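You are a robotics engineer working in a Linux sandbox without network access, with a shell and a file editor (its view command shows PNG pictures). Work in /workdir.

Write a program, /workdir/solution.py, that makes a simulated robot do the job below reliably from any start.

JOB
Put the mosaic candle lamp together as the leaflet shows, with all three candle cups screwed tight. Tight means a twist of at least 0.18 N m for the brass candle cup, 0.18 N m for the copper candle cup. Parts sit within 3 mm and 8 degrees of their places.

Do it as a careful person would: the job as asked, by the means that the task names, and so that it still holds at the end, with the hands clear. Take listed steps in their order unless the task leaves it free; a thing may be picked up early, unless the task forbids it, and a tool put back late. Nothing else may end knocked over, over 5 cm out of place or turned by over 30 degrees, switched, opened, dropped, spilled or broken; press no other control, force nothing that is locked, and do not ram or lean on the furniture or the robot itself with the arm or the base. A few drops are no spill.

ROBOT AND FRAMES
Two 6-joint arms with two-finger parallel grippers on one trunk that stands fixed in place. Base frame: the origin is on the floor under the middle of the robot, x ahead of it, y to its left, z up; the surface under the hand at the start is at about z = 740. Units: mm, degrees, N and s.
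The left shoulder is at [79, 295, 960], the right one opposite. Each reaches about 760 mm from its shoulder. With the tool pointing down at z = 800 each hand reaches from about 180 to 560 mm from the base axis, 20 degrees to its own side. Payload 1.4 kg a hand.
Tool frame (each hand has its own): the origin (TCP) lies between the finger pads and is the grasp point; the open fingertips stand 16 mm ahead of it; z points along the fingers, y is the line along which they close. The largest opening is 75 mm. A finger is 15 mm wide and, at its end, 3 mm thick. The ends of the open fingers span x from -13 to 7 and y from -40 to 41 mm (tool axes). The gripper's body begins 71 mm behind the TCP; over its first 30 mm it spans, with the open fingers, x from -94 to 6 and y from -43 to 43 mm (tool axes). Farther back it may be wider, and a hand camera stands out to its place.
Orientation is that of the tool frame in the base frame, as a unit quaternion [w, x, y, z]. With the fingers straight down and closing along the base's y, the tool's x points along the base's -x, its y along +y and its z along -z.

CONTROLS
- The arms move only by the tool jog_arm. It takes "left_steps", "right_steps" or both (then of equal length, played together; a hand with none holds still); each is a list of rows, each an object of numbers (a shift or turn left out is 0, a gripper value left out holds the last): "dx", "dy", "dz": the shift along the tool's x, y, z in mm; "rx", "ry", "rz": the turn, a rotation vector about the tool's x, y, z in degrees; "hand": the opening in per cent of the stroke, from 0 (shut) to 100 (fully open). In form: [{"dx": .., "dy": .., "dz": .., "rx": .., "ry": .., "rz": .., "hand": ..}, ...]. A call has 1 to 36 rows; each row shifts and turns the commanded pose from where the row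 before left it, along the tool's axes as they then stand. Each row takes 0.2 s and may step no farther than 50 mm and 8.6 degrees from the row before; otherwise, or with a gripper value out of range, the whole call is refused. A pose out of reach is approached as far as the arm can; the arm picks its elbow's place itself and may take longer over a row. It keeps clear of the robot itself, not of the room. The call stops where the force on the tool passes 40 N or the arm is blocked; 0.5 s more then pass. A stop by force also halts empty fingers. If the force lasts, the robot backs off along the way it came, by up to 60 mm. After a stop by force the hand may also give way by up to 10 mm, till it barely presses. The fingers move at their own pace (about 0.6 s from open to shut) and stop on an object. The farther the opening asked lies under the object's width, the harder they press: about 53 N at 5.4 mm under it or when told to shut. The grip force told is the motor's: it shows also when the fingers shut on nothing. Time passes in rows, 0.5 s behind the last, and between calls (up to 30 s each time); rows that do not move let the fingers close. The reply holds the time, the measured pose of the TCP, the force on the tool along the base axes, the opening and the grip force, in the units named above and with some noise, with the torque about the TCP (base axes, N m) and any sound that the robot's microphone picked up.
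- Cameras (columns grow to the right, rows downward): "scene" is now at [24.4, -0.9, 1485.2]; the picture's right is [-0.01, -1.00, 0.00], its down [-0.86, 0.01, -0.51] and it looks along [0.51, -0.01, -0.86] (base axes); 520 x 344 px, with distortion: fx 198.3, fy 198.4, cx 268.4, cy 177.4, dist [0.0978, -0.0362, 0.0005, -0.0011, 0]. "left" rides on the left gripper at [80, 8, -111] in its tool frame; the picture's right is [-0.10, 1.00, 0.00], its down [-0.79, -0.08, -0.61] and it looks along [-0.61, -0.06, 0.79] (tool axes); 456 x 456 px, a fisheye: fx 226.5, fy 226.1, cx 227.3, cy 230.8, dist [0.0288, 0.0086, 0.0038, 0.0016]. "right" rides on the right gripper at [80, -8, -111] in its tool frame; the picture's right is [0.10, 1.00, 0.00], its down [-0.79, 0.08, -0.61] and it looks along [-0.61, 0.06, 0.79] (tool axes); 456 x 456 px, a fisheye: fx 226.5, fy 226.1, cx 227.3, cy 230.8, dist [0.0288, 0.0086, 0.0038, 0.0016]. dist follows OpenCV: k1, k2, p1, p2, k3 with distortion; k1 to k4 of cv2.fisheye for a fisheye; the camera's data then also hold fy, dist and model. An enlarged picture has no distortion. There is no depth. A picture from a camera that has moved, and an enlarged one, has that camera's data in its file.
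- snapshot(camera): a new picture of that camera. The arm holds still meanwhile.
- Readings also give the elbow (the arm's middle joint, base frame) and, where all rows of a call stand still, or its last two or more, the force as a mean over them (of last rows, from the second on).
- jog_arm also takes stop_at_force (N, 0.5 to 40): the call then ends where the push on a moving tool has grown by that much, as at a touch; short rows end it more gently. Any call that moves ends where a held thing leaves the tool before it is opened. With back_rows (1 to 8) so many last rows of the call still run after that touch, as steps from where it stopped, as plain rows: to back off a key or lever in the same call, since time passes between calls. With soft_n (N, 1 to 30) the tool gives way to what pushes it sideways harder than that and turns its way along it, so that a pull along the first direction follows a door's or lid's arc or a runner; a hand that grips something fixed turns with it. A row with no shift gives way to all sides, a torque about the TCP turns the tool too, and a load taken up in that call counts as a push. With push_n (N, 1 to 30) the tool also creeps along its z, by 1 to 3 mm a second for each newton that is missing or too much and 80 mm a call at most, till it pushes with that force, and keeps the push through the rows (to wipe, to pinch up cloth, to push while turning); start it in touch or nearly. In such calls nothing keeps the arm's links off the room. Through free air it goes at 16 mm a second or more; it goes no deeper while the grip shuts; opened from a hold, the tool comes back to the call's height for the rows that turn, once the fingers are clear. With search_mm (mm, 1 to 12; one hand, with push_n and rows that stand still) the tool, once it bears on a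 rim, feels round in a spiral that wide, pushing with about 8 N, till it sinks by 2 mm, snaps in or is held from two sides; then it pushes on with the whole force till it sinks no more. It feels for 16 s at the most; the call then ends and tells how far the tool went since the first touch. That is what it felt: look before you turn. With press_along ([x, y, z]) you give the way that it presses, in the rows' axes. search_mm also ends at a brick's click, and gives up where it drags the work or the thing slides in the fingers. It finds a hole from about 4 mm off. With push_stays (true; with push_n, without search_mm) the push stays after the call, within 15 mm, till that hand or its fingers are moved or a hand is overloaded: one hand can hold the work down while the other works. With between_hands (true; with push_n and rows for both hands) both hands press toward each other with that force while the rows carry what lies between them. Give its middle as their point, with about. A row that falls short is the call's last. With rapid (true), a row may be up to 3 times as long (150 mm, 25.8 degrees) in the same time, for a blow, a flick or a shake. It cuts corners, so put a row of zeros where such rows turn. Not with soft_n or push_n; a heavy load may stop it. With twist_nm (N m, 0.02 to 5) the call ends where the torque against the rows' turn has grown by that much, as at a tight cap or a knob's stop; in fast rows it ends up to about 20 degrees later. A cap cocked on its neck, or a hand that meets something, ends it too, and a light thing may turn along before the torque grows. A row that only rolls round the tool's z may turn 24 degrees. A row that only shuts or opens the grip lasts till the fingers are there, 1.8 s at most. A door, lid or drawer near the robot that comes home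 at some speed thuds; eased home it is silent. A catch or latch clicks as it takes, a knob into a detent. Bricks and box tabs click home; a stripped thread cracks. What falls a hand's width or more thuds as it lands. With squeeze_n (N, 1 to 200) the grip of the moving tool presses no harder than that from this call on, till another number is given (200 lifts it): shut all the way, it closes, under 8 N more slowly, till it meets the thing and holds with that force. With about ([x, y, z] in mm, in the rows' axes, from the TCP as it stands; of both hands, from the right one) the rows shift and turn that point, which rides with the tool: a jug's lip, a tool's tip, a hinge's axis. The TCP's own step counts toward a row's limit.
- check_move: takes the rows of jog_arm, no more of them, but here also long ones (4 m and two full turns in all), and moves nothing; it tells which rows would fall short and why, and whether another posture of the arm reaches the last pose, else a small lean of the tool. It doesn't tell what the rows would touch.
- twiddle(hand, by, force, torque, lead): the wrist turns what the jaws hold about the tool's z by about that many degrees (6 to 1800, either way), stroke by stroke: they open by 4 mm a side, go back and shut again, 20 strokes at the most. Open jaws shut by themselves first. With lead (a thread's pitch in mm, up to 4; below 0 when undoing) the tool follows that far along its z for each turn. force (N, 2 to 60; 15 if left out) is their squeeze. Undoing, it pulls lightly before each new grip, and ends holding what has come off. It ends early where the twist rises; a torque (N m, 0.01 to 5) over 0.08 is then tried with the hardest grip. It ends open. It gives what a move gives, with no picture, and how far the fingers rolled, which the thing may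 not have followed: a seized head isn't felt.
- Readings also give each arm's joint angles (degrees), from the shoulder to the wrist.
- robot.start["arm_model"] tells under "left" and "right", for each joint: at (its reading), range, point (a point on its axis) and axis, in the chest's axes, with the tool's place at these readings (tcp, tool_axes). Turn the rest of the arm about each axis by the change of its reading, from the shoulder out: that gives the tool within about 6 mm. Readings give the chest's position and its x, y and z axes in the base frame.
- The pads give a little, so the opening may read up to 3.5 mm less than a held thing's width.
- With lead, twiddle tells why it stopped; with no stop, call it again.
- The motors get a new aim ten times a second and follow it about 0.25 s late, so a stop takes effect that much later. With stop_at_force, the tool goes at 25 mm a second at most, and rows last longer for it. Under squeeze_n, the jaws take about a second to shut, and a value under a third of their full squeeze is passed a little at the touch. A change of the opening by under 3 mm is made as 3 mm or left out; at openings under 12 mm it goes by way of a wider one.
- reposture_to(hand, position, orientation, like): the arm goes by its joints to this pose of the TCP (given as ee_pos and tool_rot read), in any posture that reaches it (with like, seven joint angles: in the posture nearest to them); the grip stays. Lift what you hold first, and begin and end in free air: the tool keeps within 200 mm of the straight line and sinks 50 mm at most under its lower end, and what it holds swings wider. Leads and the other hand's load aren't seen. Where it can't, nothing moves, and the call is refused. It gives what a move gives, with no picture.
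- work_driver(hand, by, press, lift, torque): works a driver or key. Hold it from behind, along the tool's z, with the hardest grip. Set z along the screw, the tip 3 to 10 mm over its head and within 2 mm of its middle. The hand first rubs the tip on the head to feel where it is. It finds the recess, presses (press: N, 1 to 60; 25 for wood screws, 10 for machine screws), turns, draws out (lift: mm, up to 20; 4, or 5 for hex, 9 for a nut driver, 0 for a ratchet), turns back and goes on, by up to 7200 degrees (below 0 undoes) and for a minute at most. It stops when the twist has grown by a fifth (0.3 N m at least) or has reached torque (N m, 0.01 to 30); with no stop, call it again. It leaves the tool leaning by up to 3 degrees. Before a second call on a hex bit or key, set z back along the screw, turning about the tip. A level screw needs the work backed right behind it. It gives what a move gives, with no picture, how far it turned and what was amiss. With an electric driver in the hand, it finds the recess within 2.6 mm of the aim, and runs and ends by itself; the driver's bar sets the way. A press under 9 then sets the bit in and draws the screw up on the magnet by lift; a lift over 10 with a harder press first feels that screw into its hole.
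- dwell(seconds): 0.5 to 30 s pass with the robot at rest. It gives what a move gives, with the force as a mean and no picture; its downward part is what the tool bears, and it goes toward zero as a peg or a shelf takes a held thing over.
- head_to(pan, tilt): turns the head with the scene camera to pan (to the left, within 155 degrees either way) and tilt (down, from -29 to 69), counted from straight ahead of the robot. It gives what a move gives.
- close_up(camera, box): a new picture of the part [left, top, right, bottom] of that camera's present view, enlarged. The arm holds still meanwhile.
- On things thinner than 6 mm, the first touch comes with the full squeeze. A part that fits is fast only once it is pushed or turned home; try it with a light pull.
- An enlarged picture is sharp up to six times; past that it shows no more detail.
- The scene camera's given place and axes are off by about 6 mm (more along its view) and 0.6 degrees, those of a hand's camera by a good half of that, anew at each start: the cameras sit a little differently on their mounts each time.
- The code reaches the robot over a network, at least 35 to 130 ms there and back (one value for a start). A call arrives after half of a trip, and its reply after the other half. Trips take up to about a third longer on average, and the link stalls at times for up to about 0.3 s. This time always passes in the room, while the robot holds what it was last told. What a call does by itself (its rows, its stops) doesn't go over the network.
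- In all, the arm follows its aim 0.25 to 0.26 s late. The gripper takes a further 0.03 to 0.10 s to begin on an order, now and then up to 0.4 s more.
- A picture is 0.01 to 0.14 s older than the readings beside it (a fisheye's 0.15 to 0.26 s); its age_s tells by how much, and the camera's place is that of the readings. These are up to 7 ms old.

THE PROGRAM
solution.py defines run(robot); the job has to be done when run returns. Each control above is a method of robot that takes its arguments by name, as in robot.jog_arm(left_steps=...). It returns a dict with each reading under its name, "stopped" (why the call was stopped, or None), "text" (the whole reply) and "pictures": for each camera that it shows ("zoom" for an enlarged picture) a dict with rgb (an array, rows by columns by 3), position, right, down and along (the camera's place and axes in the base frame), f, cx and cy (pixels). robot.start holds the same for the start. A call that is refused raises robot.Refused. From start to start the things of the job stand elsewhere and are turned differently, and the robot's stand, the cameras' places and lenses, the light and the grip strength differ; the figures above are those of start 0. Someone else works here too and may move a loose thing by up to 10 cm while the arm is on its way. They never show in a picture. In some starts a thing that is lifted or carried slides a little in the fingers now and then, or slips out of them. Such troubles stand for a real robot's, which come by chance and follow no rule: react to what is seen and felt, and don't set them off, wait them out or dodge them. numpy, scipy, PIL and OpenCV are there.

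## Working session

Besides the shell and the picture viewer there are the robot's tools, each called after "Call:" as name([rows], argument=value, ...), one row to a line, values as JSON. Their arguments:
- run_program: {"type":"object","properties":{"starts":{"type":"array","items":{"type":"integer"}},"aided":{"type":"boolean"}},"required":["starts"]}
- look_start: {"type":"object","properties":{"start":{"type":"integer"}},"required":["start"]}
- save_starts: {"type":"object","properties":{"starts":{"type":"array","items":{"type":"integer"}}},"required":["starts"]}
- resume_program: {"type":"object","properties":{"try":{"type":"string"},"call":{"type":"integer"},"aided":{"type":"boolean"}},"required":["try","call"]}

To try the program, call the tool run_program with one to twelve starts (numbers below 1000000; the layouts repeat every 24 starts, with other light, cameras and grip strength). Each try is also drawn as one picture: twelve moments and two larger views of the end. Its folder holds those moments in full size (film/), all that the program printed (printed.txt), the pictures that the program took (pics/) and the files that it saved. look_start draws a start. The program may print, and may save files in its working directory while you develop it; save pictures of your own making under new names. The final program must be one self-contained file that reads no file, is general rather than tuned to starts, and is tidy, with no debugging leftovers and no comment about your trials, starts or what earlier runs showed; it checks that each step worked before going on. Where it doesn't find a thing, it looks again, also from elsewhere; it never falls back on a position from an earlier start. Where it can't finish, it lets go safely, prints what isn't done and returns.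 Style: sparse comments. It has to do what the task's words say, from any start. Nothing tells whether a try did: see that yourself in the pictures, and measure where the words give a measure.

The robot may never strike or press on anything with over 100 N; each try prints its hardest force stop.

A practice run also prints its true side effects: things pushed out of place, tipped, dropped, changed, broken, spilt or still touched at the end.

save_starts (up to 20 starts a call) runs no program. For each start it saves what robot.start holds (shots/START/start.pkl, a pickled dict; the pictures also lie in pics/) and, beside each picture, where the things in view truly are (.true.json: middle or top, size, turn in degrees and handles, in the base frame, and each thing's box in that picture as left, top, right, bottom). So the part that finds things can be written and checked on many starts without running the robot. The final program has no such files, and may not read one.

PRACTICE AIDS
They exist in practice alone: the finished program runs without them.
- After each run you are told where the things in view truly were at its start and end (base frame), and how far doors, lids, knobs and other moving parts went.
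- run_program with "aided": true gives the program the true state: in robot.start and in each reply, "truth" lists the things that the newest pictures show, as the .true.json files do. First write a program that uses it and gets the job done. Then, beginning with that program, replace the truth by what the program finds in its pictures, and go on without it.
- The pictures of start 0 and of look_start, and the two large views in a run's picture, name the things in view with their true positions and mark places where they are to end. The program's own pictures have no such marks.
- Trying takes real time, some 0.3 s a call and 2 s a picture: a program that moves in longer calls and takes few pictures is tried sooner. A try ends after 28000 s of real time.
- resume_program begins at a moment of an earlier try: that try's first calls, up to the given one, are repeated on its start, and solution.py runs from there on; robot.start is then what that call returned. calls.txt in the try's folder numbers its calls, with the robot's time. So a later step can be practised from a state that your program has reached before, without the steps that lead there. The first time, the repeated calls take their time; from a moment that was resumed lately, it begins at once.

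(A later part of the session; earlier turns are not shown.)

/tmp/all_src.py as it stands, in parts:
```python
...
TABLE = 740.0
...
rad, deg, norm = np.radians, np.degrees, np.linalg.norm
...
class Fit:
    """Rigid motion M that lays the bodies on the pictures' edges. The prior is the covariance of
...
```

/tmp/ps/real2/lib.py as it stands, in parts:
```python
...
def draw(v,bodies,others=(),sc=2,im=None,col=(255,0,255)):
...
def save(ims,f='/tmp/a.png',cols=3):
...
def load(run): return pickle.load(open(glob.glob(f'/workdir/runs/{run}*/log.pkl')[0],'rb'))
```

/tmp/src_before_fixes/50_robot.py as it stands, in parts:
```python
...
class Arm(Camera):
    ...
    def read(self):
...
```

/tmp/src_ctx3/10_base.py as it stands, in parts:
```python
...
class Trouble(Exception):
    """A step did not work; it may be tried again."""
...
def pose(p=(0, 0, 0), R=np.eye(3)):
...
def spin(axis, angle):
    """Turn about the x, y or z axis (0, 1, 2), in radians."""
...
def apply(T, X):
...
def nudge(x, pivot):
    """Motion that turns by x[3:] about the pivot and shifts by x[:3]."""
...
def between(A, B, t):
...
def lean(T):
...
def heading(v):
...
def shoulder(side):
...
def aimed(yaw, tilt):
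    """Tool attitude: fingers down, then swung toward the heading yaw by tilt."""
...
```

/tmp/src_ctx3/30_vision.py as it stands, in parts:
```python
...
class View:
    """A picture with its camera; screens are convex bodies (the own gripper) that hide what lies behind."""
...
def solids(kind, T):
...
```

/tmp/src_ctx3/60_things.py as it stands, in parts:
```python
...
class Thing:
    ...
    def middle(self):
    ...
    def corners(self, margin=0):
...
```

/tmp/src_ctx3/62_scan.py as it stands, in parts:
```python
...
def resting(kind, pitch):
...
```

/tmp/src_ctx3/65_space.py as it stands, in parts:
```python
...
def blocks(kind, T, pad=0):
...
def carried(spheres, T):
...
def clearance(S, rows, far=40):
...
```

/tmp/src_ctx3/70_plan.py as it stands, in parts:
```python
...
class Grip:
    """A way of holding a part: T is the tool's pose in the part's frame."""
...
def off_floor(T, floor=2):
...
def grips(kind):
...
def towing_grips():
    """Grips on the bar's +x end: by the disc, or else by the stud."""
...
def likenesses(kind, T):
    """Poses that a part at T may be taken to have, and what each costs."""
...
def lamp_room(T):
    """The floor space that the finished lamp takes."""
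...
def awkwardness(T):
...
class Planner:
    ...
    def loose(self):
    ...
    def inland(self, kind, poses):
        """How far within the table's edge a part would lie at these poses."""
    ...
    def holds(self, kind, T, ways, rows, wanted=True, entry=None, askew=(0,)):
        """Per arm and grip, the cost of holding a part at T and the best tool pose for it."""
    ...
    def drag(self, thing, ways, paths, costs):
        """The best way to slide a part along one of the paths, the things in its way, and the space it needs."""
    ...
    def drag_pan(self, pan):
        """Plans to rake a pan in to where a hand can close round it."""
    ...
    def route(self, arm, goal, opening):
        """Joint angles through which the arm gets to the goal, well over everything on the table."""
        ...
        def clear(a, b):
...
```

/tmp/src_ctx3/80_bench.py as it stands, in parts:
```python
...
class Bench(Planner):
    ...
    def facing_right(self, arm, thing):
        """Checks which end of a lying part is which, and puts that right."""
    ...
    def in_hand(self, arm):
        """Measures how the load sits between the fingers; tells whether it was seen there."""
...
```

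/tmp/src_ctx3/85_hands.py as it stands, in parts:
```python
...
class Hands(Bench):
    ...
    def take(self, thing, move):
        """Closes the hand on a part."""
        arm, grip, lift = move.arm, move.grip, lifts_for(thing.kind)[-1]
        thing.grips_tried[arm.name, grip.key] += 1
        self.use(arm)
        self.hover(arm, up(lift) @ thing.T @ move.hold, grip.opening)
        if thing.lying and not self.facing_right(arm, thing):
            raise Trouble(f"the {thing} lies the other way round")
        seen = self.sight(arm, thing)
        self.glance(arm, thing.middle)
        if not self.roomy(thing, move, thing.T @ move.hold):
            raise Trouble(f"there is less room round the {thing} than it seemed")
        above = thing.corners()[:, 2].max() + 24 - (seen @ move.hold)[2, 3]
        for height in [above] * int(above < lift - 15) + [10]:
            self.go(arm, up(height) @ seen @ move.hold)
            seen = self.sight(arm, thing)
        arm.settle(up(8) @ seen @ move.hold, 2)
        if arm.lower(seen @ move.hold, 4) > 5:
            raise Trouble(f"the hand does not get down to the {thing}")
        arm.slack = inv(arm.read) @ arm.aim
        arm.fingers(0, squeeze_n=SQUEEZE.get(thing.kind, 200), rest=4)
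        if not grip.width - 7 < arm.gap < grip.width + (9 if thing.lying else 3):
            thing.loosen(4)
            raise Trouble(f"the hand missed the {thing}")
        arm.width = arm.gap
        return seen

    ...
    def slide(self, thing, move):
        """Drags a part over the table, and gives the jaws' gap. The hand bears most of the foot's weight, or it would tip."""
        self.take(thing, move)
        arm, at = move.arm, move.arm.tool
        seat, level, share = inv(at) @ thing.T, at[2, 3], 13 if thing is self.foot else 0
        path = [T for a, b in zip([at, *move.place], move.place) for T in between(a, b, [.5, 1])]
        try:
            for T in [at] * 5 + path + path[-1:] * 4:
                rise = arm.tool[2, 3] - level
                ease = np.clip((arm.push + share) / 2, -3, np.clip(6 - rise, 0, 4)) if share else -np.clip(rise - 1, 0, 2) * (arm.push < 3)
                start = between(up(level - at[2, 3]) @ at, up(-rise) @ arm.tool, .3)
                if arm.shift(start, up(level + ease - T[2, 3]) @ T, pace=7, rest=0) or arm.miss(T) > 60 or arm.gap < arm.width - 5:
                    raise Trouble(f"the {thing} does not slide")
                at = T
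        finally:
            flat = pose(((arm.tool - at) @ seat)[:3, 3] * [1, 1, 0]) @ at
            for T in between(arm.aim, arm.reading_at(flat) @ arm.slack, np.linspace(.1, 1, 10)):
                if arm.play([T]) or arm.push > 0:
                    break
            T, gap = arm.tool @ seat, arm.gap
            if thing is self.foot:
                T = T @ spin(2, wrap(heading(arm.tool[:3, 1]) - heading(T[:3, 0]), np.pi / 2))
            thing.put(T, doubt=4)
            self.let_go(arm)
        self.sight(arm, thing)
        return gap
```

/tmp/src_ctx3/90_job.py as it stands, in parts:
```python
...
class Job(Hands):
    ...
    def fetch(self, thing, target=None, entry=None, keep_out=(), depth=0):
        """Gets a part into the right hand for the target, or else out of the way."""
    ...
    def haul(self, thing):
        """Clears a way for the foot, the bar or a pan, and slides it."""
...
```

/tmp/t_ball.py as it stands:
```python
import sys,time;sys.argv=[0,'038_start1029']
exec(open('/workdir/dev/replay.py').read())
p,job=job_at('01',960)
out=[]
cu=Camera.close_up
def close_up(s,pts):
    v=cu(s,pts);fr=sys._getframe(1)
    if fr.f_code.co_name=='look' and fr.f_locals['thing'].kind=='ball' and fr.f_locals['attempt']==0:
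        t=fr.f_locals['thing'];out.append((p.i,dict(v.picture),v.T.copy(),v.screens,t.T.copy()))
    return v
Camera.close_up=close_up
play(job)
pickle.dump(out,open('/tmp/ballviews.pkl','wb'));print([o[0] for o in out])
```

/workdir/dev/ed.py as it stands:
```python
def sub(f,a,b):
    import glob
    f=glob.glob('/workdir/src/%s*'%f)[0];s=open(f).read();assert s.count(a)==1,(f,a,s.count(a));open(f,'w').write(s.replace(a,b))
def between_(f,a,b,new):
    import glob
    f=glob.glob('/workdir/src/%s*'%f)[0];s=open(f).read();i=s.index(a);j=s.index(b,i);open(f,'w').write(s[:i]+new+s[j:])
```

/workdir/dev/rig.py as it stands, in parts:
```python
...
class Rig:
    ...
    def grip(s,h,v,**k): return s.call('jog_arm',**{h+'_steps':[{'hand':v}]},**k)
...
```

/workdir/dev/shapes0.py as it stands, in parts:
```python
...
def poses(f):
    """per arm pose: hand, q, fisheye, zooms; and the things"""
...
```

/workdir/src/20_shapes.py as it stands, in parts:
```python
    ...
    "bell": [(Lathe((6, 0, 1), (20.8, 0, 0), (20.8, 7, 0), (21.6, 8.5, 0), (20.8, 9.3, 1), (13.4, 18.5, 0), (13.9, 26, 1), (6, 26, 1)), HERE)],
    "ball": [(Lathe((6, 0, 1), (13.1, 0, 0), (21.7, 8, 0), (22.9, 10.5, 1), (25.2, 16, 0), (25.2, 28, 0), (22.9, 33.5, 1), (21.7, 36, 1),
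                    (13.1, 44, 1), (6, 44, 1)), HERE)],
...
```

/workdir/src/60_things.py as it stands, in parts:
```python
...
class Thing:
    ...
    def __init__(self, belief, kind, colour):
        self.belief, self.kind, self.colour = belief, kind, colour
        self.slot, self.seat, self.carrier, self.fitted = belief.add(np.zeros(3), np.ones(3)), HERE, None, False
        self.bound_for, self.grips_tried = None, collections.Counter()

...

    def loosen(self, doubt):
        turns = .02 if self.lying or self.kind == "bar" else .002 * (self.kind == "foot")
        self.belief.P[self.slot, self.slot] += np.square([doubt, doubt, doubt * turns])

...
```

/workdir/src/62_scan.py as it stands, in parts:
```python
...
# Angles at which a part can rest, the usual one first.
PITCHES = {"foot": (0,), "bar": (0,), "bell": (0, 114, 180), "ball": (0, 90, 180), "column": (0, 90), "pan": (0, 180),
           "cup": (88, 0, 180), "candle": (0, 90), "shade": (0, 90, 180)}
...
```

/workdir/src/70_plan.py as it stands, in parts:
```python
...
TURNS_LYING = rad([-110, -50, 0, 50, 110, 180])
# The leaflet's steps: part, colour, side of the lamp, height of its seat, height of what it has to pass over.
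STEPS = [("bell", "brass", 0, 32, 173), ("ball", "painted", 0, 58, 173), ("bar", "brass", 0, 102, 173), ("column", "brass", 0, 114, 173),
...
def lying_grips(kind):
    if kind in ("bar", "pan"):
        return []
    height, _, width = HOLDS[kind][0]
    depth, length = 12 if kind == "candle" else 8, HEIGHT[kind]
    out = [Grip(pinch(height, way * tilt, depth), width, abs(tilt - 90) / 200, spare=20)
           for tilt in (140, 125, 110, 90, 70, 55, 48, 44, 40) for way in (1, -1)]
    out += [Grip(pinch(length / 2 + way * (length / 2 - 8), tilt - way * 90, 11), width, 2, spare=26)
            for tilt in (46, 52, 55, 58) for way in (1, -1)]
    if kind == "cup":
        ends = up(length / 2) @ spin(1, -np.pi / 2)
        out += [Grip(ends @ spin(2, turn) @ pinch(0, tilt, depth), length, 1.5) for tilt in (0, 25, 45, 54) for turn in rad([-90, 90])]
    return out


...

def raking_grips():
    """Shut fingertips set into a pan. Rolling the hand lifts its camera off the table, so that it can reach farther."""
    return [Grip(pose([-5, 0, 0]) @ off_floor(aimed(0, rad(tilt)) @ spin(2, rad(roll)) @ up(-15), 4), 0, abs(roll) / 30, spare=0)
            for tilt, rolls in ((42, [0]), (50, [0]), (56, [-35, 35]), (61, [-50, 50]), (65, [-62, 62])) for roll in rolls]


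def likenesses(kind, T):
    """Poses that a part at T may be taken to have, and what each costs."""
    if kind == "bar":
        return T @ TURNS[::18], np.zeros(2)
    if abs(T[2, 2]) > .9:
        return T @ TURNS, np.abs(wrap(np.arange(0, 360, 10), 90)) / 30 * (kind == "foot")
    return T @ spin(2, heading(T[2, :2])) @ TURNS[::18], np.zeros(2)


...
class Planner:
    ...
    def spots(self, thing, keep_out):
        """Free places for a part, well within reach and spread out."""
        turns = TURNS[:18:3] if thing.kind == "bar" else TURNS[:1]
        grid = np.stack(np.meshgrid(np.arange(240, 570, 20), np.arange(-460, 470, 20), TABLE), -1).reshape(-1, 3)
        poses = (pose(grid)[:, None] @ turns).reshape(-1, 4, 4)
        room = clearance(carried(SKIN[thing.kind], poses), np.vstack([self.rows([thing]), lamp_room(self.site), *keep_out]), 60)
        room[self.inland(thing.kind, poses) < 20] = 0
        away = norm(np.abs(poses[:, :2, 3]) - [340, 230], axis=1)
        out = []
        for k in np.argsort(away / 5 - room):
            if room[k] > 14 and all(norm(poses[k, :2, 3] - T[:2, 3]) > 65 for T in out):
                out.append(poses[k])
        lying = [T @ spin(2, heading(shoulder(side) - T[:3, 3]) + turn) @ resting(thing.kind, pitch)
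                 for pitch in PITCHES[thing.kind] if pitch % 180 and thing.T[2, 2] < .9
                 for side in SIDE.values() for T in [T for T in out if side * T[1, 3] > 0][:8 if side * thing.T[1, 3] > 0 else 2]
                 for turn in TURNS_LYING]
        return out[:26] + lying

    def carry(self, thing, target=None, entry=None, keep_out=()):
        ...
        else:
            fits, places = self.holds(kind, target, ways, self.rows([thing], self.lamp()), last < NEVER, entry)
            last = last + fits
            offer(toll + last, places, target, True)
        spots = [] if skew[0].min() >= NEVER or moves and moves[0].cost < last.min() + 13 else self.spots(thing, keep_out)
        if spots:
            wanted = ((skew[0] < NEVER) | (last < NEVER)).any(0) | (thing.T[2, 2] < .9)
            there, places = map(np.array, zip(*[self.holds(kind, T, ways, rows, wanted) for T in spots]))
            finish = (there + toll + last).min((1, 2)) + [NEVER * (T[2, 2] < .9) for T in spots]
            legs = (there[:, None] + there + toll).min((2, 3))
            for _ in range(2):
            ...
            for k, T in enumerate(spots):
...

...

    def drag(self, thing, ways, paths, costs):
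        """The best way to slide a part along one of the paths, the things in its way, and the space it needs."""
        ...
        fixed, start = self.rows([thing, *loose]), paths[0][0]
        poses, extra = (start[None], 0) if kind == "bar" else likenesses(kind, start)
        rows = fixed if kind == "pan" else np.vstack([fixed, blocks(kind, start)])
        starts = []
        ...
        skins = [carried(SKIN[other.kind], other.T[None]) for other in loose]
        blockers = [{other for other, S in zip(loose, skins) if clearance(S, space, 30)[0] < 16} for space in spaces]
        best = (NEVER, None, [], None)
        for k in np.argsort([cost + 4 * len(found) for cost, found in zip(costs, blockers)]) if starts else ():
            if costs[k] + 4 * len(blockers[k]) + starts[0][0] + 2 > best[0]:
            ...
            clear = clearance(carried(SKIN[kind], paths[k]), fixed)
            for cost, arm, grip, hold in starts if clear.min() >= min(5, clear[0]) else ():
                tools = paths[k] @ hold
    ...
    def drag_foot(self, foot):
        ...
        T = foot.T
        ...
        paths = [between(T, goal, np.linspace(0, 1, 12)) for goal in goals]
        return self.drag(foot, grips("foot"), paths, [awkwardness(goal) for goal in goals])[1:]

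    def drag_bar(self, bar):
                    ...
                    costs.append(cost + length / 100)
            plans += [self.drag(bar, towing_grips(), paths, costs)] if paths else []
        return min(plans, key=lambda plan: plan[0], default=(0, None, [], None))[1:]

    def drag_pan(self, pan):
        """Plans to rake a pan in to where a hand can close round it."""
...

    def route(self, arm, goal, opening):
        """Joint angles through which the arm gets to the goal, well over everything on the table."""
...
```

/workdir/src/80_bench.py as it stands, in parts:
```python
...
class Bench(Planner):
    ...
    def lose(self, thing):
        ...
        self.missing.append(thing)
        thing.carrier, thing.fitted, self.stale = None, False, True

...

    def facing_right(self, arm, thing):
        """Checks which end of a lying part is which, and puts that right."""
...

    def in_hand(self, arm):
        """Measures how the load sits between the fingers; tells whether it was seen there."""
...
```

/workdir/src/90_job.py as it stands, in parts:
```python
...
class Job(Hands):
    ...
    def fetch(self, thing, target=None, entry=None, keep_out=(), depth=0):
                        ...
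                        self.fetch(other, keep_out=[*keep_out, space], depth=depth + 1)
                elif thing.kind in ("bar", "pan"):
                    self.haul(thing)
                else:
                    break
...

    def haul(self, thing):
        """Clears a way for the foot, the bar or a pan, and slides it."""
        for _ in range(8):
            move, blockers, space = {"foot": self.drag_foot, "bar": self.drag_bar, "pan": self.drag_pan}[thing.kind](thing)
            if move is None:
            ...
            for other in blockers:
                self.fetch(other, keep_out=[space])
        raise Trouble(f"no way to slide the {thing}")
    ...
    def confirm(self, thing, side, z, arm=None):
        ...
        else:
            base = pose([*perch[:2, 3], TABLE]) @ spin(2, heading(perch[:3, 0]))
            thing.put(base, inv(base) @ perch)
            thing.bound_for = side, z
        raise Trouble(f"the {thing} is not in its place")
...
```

```bash
cd /workdir; sed -i "s/job_at('01',960)/job_at('00',960)/" /tmp/t_ball.py; time python3 /tmp/t_ball.py
cat > /tmp/t_ball2.py <<'EOF'
import sys,time;sys.path.insert(0,'/workdir/dev')
from lib import *
ims=[]
for i,pic,T,screens,TT in pickle.load(open('/tmp/ballviews.pkl','rb'))[::3]:
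    v=View(pic,screens=screens);v.T=T;mid=apply(TT,[0,0,22]);t0=time.time()
    fit=lambda T:Fit([v],solids('ball',T),mid,(4,4,1.5,.15,.15,.2),8)
    G=[pose([*mid[:2],TABLE])@spin(2,yaw)@resting('ball',p) for p in range(0,181,20) for yaw in np.linspace(0,2*np.pi,int(18*np.sin(rad(p)))+1,endpoint=False)]
    F=sorted(((fit(T),T) for T in G),key=lambda f:-f[0].match)
    print(i,len(G),'%.1fs'%(time.time()-t0),'believed %.2f'%fit(TT).match,[('%.2f'%f.match,round(lean(f.M@T)),round(deg(heading((f.M@T)[:3,2])))) for f,T in F[:6]])
    f,T=F[0];ims.append(cv2.resize(draw(v,solids('ball',f.M@T),sc=1),(380,380)))
save(ims,cols=4)
EOF
python3 /tmp/t_ball2.py
```

```text
end 923 Trouble('the painted ball sits badly in the hand')
[291, 294, 296, 314, 328, 332, 335, 382, 396, 410, 414, 417, 464, 468, 471, 518, 532, 536, 539, 586, 590, 593, 641, 644, 647, 693, 696, 699, 746, 749, 752, 799, 803, 806, 854, 857, 860, 909, 912, 915]
291 108 6.9s believed 0.88 [('0.88', 1, -88), ('0.86', 179, 99), ('0.61', 141, -177), ('0.60', 146, 89), ('0.59', 170, 152), ('0.58', 147, -148)]
314 108 14.1s believed 0.28 [('0.95', 95, -177), ('0.48', 80, -1), ('0.47', 125, -179), ('0.44', 120, 5), ('0.44', 163, 2), ('0.43', 140, 179)]
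335 108 6.8s believed 0.34 [('0.90', 95, -177), ('0.46', 140, -86), ('0.45', 78, 1), ('0.41', 137, -126), ('0.41', 124, -159), ('0.40', 103, -101)]
410 108 6.3s believed 0.37 [('0.49', 98, 178), ('0.48', 88, -179), ('0.48', 80, -1), ('0.47', 121, 177), ('0.45', 116, 17), ('0.45', 161, -62)]
464 108 6.9s believed 0.32 [('0.95', 95, -175), ('0.43', 79, 1), ('0.43', 162, 84), ('0.42', 104, 2), ('0.41', 136, -157), ('0.41', 122, -138)]
518 108 6.5s believed 0.28 [('0.48', 80, 0), ('0.48', 99, -180), ('0.46', 123, -179), ('0.43', 137, 88), ('0.42', 160, 4), ('0.42', 140, 180)]
539 108 7.1s believed 0.33 [('0.91', 95, -175), ('0.50', 138, -7), ('0.46', 139, -83), ('0.46', 176, -10), ('0.44', 79, 2), ('0.43', 138, -124)]
593 108 6.4s believed 0.36 [('0.94', 95, -161), ('0.93', 85, 19), ('0.50', 117, 4), ('0.49', 121, -69), ('0.47', 124, -111), ('0.46', 160, 93)]
647 108 6.6s believed 0.46 [('0.63', 79, 21), ('0.59', 139, 94), ('0.58', 99, 22), ('0.56', 120, -21), ('0.55', 123, 67), ('0.55', 143, 32)]
699 108 6.9s believed 0.36 [('0.51', 139, 31), ('0.51', 120, 43), ('0.51', 115, 70), ('0.51', 80, 19), ('0.50', 138, 120), ('0.50', 104, 156)]
752 108 6.9s believed 0.37 [('0.88', 85, 21), ('0.76', 95, -158), ('0.56', 102, -97), ('0.56', 95, 21), ('0.55', 98, -4), ('0.52', 80, -3)]
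806 108 7.3s believed 0.34 [('0.47', 88, -156), ('0.46', 101, -161), ('0.45', 139, -63), ('0.45', 79, 19), ('0.45', 138, -88), ('0.44', 163, -13)]
860 108 6.1s believed 0.38 [('0.89', 95, 19), ('0.81', 86, -160), ('0.59', 102, -4), ('0.58', 119, 4), ('0.56', 80, -3), ('0.53', 103, -83)]
915 108 7.2s believed 0.33 [('0.65', 95, 21), ('0.61', 86, -160), ('0.50', 113, 47), ('0.47', 100, 60), ('0.47', 103, 42), ('0.47', 141, 90)]
real	1m55.347s
user	1m52.643s
sys	0m6.344s
```

View /tmp/a.png

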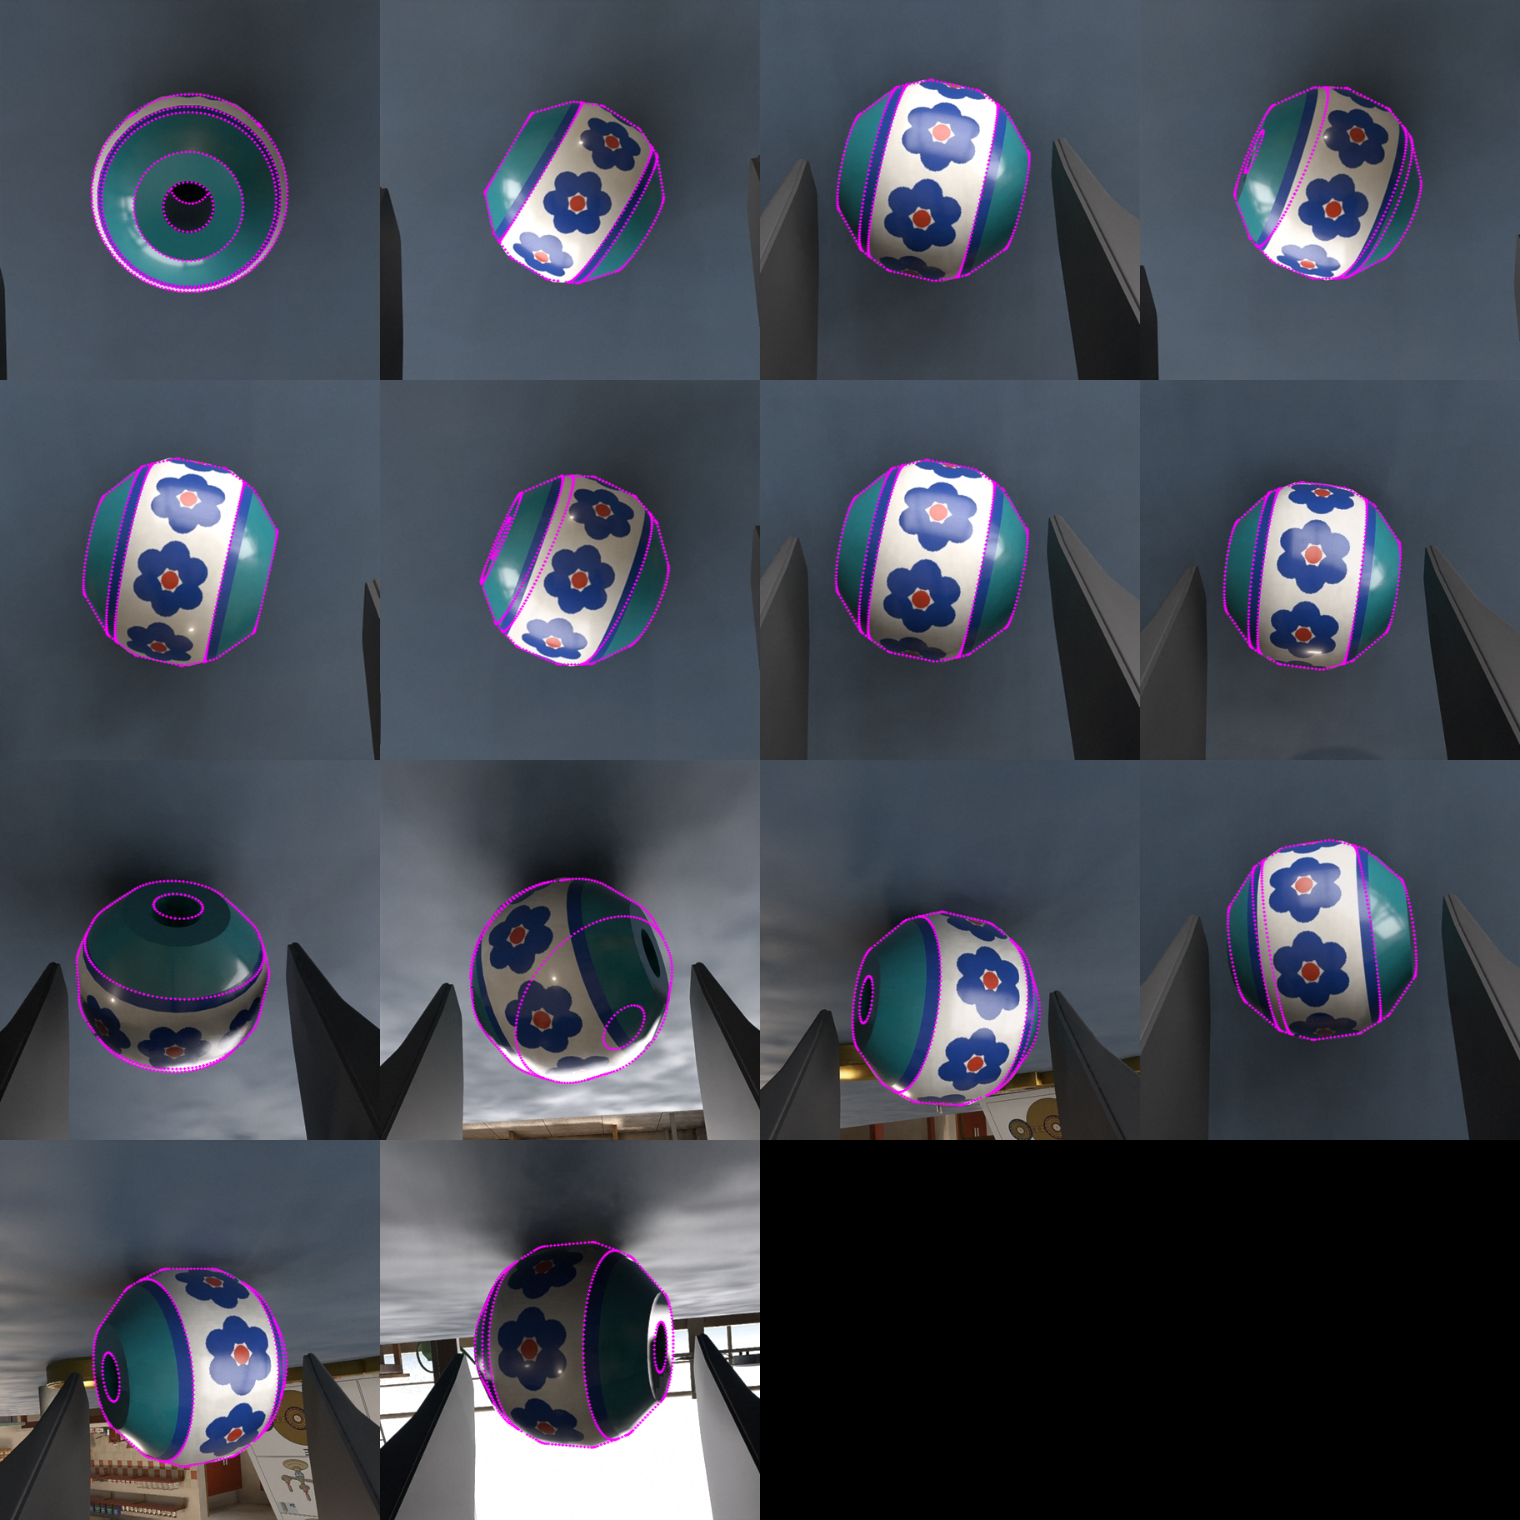

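```bash
cd /workdir; python3 - <<'EOF'
import sys;sys.path.insert(0,'dev')
from ed import *
sub('20',"(13.1, 0, 0), (21.7, 8, 0), (22.9, 10.5, 1)","(13.1, 0, 0), (21.7, 8, 1), (22.9, 10.5, 1)")
EOF
cat > /tmp/t_ball2.py <<'EOF'
import sys,time;sys.path.insert(0,'/workdir/dev')
from lib import *
ims=[];S=float(sys.argv[1]);step=int(sys.argv[2])
for i,pic,T,screens,TT in pickle.load(open('/tmp/ballviews.pkl','rb'))[::3]:
    pic=dict(pic);pic['rgb']=cv2.resize(pic['rgb'],None,fx=S,fy=S,interpolation=cv2.INTER_AREA)
    pic['f']*=S;pic['cx']=(pic['cx']+.5)*S-.5;pic['cy']=(pic['cy']+.5)*S-.5
    if 'fy' in pic: pic['fy']*=S
    v=View(pic,screens=screens);v.T=T;mid=apply(TT,[0,0,22]);t0=time.time()
    fit=lambda T:Fit([v],solids('ball',T),mid,(4,4,1.5,.2,.2,.2),8)
    G=[pose([*mid[:2],TABLE])@spin(2,yaw)@resting('ball',p) for p in range(0,181,step) for yaw in np.linspace(0,2*np.pi,int(360/step*np.sin(rad(p)))+1,endpoint=False)]
    F=sorted(((fit(T),T) for T in G),key=lambda f:-f[0].match)
    print(i,len(G),v.size,'%.1fs'%(time.time()-t0),'believed %.2f'%fit(TT).match,[('%.2f'%f.match,round(lean(f.M@T)),round(deg(heading((f.M@T)[:3,2])))) for f,T in F[:5]])
EOF
python3 /tmp/t_ball2.py .5 18 > /tmp/o1 & python3 /tmp/t_ball2.py .7 15 > /tmp/o2; wait; cat /tmp/o1 /tmp/o2
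```

```text
291 135 [228 228] 7.9s believed 0.96 [('0.97', 179, 95), ('0.97', 179, 94), ('0.97', 179, 95), ('0.97', 179, 101), ('0.96', 179, 101)]
314 135 [228 228] 6.7s believed 0.45 [('0.95', 95, -177), ('0.95', 85, 3), ('0.64', 100, 179), ('0.61', 92, 177), ('0.60', 81, -2)]
335 135 [228 228] 9.0s believed 0.55 [('0.97', 95, -177), ('0.96', 85, 3), ('0.61', 87, 12), ('0.58', 147, -78), ('0.58', 91, 177)]
410 135 [228 228] 7.4s believed 0.46 [('0.95', 94, -176), ('0.94', 85, 4), ('0.64', 99, 179), ('0.60', 89, 180), ('0.59', 125, -174)]
464 135 [228 228] 8.2s believed 0.44 [('1.00', 95, -176), ('0.60', 101, -179), ('0.58', 91, 0), ('0.58', 79, 1), ('0.55', 126, -164)]
518 135 [228 228] 7.4s believed 0.47 [('0.96', 85, 5), ('0.95', 95, -175), ('0.62', 100, -180), ('0.60', 81, 0), ('0.60', 92, 178)]
539 135 [228 228] 9.2s believed 0.53 [('0.97', 95, -175), ('0.97', 85, 5), ('0.62', 144, -77), ('0.59', 87, 13), ('0.58', 95, 177)]
593 135 [228 228] 7.7s believed 0.56 [('0.95', 85, 19), ('0.94', 95, -161), ('0.63', 87, 27), ('0.63', 126, -68), ('0.60', 176, -15)]
647 135 [228 228] 7.8s believed 0.57 [('0.95', 95, -157), ('0.72', 92, 20), ('0.71', 80, 26), ('0.70', 79, 21), ('0.69', 87, 29)]
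699 135 [228 228] 8.5s believed 0.51 [('0.91', 95, -157), ('0.66', 88, 29), ('0.63', 90, 18), ('0.62', 76, 99), ('0.62', 79, 19)]
752 135 [228 228] 7.7s believed 0.45 [('0.92', 95, -158), ('0.70', 74, 54), ('0.69', 90, 17), ('0.68', 106, -126), ('0.66', 89, 27)]
806 135 [228 228] 6.9s believed 0.55 [('0.94', 85, 22), ('0.93', 95, -158), ('0.59', 101, -161), ('0.58', 126, -135), ('0.58', 90, -164)]
860 135 [228 228] 4.1s believed 0.54 [('0.92', 86, -160), ('0.91', 94, 20), ('0.71', 90, 25), ('0.70', 87, -93), ('0.67', 58, -103)]
915 135 [228 228] 4.6s believed 0.55 [('0.79', 95, 20), ('0.64', 55, 100), ('0.63', 93, 105), ('0.62', 70, 147), ('0.62', 100, 24)]
291 189 [319 319] 18.2s believed 0.95 [('0.95', 1, -86), ('0.95', 179, 94), ('0.95', 179, 95), ('0.95', 1, -86), ('0.94', 179, 99)]
314 189 [319 319] 15.8s believed 0.37 [('0.96', 85, 3), ('0.56', 100, 179), ('0.55', 80, -1), ('0.53', 89, -172), ('0.51', 81, 8)]
335 189 [319 319] 19.4s believed 0.45 [('0.95', 95, -177), ('0.94', 85, 3), ('0.52', 145, -80), ('0.50', 88, 11), ('0.49', 178, -22)]
410 189 [319 319] 17.5s believed 0.43 [('0.92', 95, -176), ('0.57', 99, 179), ('0.54', 91, 0), ('0.53', 81, -1), ('0.52', 89, 10)]
464 189 [319 319] 18.1s believed 0.37 [('0.55', 101, -178), ('0.51', 79, 2), ('0.51', 88, -172), ('0.51', 91, 0), ('0.49', 132, -169)]
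518 189 [319 319] 11.1s believed 0.38 [('0.97', 95, -175), ('0.56', 100, -180), ('0.55', 100, -171), ('0.53', 81, 0), ('0.53', 91, 1)]
539 189 [319 319] 9.2s believed 0.45 [('0.95', 95, -175), ('0.51', 90, 0), ('0.50', 125, -165), ('0.50', 89, 12), ('0.50', 79, 2)]
593 189 [319 319] 7.9s believed 0.46 [('0.96', 85, 19), ('0.95', 95, -161), ('0.55', 177, -25), ('0.53', 92, -168), ('0.53', 124, -71)]
647 189 [319 319] 7.8s believed 0.52 [('0.95', 95, -157), ('0.70', 92, 20), ('0.69', 92, 25), ('0.65', 80, 18), ('0.61', 109, 19)]
699 189 [319 319] 8.6s believed 0.42 [('0.90', 95, -157), ('0.63', 91, 27), ('0.59', 109, 149), ('0.59', 71, -31), ('0.55', 92, -151)]
752 189 [319 319] 8.2s believed 0.41 [('0.89', 95, -158), ('0.62', 90, 17), ('0.59', 121, -100), ('0.57', 92, -164), ('0.56', 90, 27)]
806 189 [319 319] 8.9s believed 0.38 [('0.93', 95, -158), ('0.53', 101, -161), ('0.52', 99, -153), ('0.51', 79, 19), ('0.50', 81, 28)]
860 189 [319 319] 8.4s believed 0.44 [('0.92', 86, -160), ('0.61', 91, 25), ('0.59', 119, 3), ('0.58', 98, 25), ('0.57', 74, -3)]
915 189 [319 319] 9.0s believed 0.39 [('0.74', 85, -160), ('0.54', 92, 26), ('0.53', 96, 140), ('0.53', 108, 46), ('0.52', 93, 104)]
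```

```bash
cd /workdir; cat > /tmp/flips.py <<'EOF'
import glob,re,numpy as np,collections
R=collections.defaultdict(list)
for f in sorted(glob.glob('/workdir/runs/03[5-8]_start*/notes.txt')):
    L=[l for l in open(f) if '_facing_right' in l]
    for a,b in zip(L[::2],L[1::2]):
        m=[float(re.search(r' m(\d\.\d+)',x)[1]) for x in(a,b)];R[' '.join(a.split()[2:4])].append((max(m),abs(m[0]-m[1]),m[1]>m[0]))
for k,v in R.items():
    v=np.array(v);print(k,len(v),'best',np.percentile(v[:,0],[0,2,10,50,100]),'margin',np.percentile(v[:,1],[0,2,10,50,100]).round(2),'flipped',v[:,2].sum())
M=collections.defaultdict(list)
for f in sorted(glob.glob('/workdir/runs/03[7-8]_start*/notes.txt')):
    L=open(f).read().split('\n')
    for i,l in enumerate(L):
        if l.startswith('TAKE') and 'fit' in L[i+1] and 'facing' not in L[i+1] and '1029' not in f: M[l.split()[3]].append(float(re.search(r' m(\d\.\d+)',L[i+1])[1]))
for k,v in M.items(): print(k,len(v),np.percentile(v,[0,2,10,50,100]).round(2))
EOF
python3 /tmp/flips.py
```

```text
brass cup 106 best [0.    0.339 0.67  0.865 0.99 ] margin [0.   0.08 0.18 0.5  0.67] flipped 10.0
copper cup 47 best [0.66  0.66  0.702 0.85  0.98 ] margin [0.08 0.12 0.16 0.43 0.64] flipped 4.0
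bell 35 [0.82 0.87 0.91 0.93 0.99]
foot 23 [0.7  0.72 0.75 0.83 0.98]
ball 30 [0.7  0.71 0.75 0.82 0.96]
bar 56 [0.6  0.65 0.72 0.78 0.88]
column 31 [0.71 0.73 0.75 0.79 0.94]
pan 78 [0.69 0.75 0.82 0.87 0.92]
shade 88 [0.   0.77 0.82 0.89 0.96]
cup 68 [0.75 0.76 0.77 0.82 0.94]
candle 80 [0.76 0.89 0.95 0.98 1.  ]
```

```bash
cd /workdir; python3 - <<'EOF'
import sys;sys.path.insert(0,'dev')
from ed import *
sub('62','"ball": (0, 90, 180)','"ball": (0, 85)')
sub('60',"self.bound_for, self.grips_tried = None, collections.Counter()","self.bound_for, self.strayed, self.grips_tried = None, False, collections.Counter()")
sub('80',"thing.carrier, thing.fitted, self.stale = None, False, True","thing.carrier, thing.fitted, thing.strayed, self.stale = None, False, True, True")
between_('80',"    def facing_right(","    def in_hand(",'''    def lies_as_thought(self, arm, thing):
        """Checks which way up a part lies, which the head does not show well, and puts that right."""
        kind, others, reversible = thing.kind, self.others(thing), thing.kind in ("ball", "column")

        def best(poses, margin, tilt):
            view = arm.close_up(thing.corners(margin))
            fits = [Fit([view], solids(kind, T), thing.middle, (4, 4, 1 + 8 * tilt, tilt, tilt, .2), 8, others) for T in poses]
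            k = np.argmax([fit.match for fit in fits])
            return fits[k].match, fits[k].M @ poses[k]

        flipped = nudge(np.r_[np.zeros(5), np.pi], thing.middle) @ thing.T if thing.lying else thing.T @ up(HEIGHT[kind]) @ spin(0, np.pi)
        match, T = best([thing.T] if reversible else [thing.T, flipped], 8, .01)
        if match < .62:
            match, T = best([pose([*thing.middle[:2], TABLE]) @ spin(2, turn) @ resting(kind, pitch)
                             for pitch in range(0, 91 if reversible else 181, 15)
                             for turn in np.linspace(0, 2 * np.pi, int(22 * np.sin(rad(pitch))) + 1, endpoint=False)], 1.3 * HEIGHT[kind] + 10, .2)
            match -= .13
        if match < .62 or T[:3, 2] @ thing.T[:3, 2] > .97:
            return True
        thing.lay(T)
        return False

''')
sub('60','''    def loosen(self, doubt):''','''    def lay(self, T):
        """Notes a pose just as it was seen."""
        base = pose([*apply(T, [0, 0, HEIGHT[self.kind] / 2])[:2], TABLE])
        self.put(base, inv(base) @ T)

    def loosen(self, doubt):''')
sub('90','''            base = pose([*perch[:2, 3], TABLE]) @ spin(2, heading(perch[:3, 0]))
            thing.put(base, inv(base) @ perch)
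''','''            thing.lay(perch)
''')
sub('85','''        if thing.lying and not self.facing_right(arm, thing):
            raise Trouble(f"the {thing} lies the other way round")''','''        if (thing.lying or thing.strayed) and thing.kind not in ("foot", "bar") and not self.lies_as_thought(arm, thing):
            raise Trouble(f"the {thing} lies otherwise than it seemed")''')
# grips
sub('70','''    if kind in ("bar", "pan"):
        return []
''','''    if kind in ("bar", "pan"):
        return [Grip(up(HEIGHT[kind]) @ spin(0, np.pi) @ grip.T, grip.width) for grip in grips(kind) if kind == "pan"]
''')
sub('70','''    if kind == "cup":
        ends''','''    if kind in ("cup", "column"):
        ends''')
between_('70',"def raking_grips():","def likenesses(",'''def fingertips(tilt, roll, floor, cost):
    return Grip(off_floor(aimed(0, rad(tilt)) @ spin(2, rad(roll)) @ up(-15), floor), 0, cost, spare=0)


def raking_grips():
    """Shut fingertips set into a pan. Rolling the hand lifts its camera off the table, so that it can reach farther."""
    return [fingertips(tilt, roll, 4, abs(roll) / 30)
            for tilt, rolls in ((42, [0]), (50, [0]), (56, [-35, 35]), (61, [-50, 50]), (65, [-62, 62])) for roll in rolls]


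def pushing_grips():
    """Shut fingertips set beside a part. Rolled and tilted, the hand gets under the bar."""
    return [fingertips(tilt, roll, 6, 5 + abs(tilt) / 30)
            for tilt, rolls in ((-25, [0]), (0, [0]), (25, [-90, 0, 90]), (45, [-90, 0, 90]), (60, [-90, 90])) for roll in rolls]


''')
sub('70','''        lying = [T @ spin(2, heading(shoulder(side) - T[:3, 3]) + turn) @ resting(thing.kind, pitch)
                 for pitch in PITCHES[thing.kind] if pitch % 180 and thing.T[2, 2] < .9
''','''        seats = [resting(thing.kind, pitch) for pitch in PITCHES[thing.kind] if pitch % 180]
        seats += [up(height) @ resting(kind, pitch) for kind, pitch, height in TIPPED if kind == thing.kind]
        lying = [T @ spin(2, heading(shoulder(side) - T[:3, 3]) + turn) @ seat for seat in seats if thing.T[2, 2] < .9
''')
sub('70','''            finish = (there + toll + last).min((1, 2)) + [NEVER * (T[2, 2] < .9) for T in spots]
''','''            upright = np.array(spots)[:, 2, 2]
            finish = np.select([upright > .9, upright > .3], [(there + toll + last).min((1, 2)), 60], NEVER)
''')
sub('70','''# The leaflet's steps:''','''# Overturned parts that a hand cannot turn right round are let go at this lean and height, and settle on their base.
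TIPPED = [("bell", 40, 0), ("pan", 66, 28)]
# The leaflet's steps:''')
sub('70','''    def drag(self, thing, ways, paths, costs):''','''    def drag(self, thing, ways, paths, costs, poses, extra=0):''')
sub('70','''        poses, extra = (start[None], 0) if kind == "bar" else likenesses(kind, start)
''','')
sub('70','''        blockers = [{other for other, S in zip(loose, skins) if clearance(S, space, 30)[0] < 16} for space in spaces]
        best = (NEVER, None, [], None)
''','''        berths = [min(16, clearance(S, blocks(kind, thing.T))[0] - 2) for S in skins]
        blockers = [{other for other, S, berth in zip(loose, skins, berths) if clearance(S, space, 30)[0] < berth} for space in spaces]
        best, least = (NEVER, None, [], None), min(5, clearance(carried(SKIN[kind], thing.T[None]), fixed)[0] - 1)
''')
sub('70',"clear.min() >= min(5, clear[0])","clear.min() >= least")
sub('70','''[awkwardness(goal) for goal in goals])[1:]''','''[awkwardness(goal) for goal in goals], *likenesses("foot", T))[1:]''')
sub('70','''self.drag(bar, towing_grips(), paths, costs)]''','''self.drag(bar, towing_grips(), paths, costs, start[None])]''')
between_('70',"    def drag_pan(","    def route(",'''    def drag_part(self, thing):
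        """Plans to rake or push a part with shut fingertips to where a hand can close round it."""
        kind, rows, plans = thing.kind, np.vstack([self.rows(self.loose()), lamp_room(self.site)]), []
        for way in TURNS[::3, :3, 0]:
            goals = {length: pose(way * length) @ thing.T for length in (55, 95, 140)}
            costs = {length: self.holds(kind, T, self.ways(thing), rows)[0].min() + length / 30 + NEVER * (self.inland(kind, T) < 20)
                     for length, T in goals.items()}
            rear = ((apply(thing.T, SKIN[kind][:, :3]) - thing.middle) @ way).min()
            starts = [(pushing_grips(), run_up, rear - 12 - run_up) for run_up in (0, 30, 60)]
            for ways, run_up, tip in starts + [(raking_grips(), 0, 0)] * (kind == "pan" and lean(thing.T) < 10) if min(costs.values()) < NEVER else ():
                paths = [between(pose(-way * run_up) @ thing.T, T, np.linspace(0, 1, 12)) for T in goals.values()]
                plans.append(self.drag(thing, ways, paths, list(costs.values()), pose([*(thing.middle + way * tip)[:2], TABLE]) @ TURNS))
        return min(plans, key=lambda plan: plan[0], default=(0, None, [], None))[1:]

''')
sub('90','''                elif thing.kind in ("bar", "pan"):
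                    self.haul(thing)
''','''                elif depth < 4:
                    self.haul(thing, depth)
''')
sub('90','''    def haul(self, thing):
        """Clears a way for the foot, the bar or a pan, and slides it."""''','''    def haul(self, thing, depth=0):
        """Clears a way for a part, and slides it."""''')
sub('90','''{"foot": self.drag_foot, "bar": self.drag_bar, "pan": self.drag_pan}[thing.kind](thing)''','''{"foot": self.drag_foot, "bar": self.drag_bar}.get(thing.kind, self.drag_part)(thing)''')
sub('90','''                self.fetch(other, keep_out=[space])''','''                self.fetch(other, keep_out=[space], depth=depth + 1)''')
sub('85','''            thing.put(T, doubt=4)
''','''            thing.put(T @ inv(thing.seat), thing.seat, 4)
''')
EOF
grep -n "spin(2, wrap(heading(arm.tool" -B3 -A4 src/85_hands.py
```

```text
161-                    break
162-            T, gap = arm.tool @ seat, arm.gap
163-            if thing is self.foot:
164:                T = T @ spin(2, wrap(heading(arm.tool[:3, 1]) - heading(T[:3, 0]), np.pi / 2))
165-            thing.put(T @ inv(thing.seat), thing.seat, 4)
166-            self.let_go(arm)
167-        self.sight(arm, thing)
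168-        return gap
```

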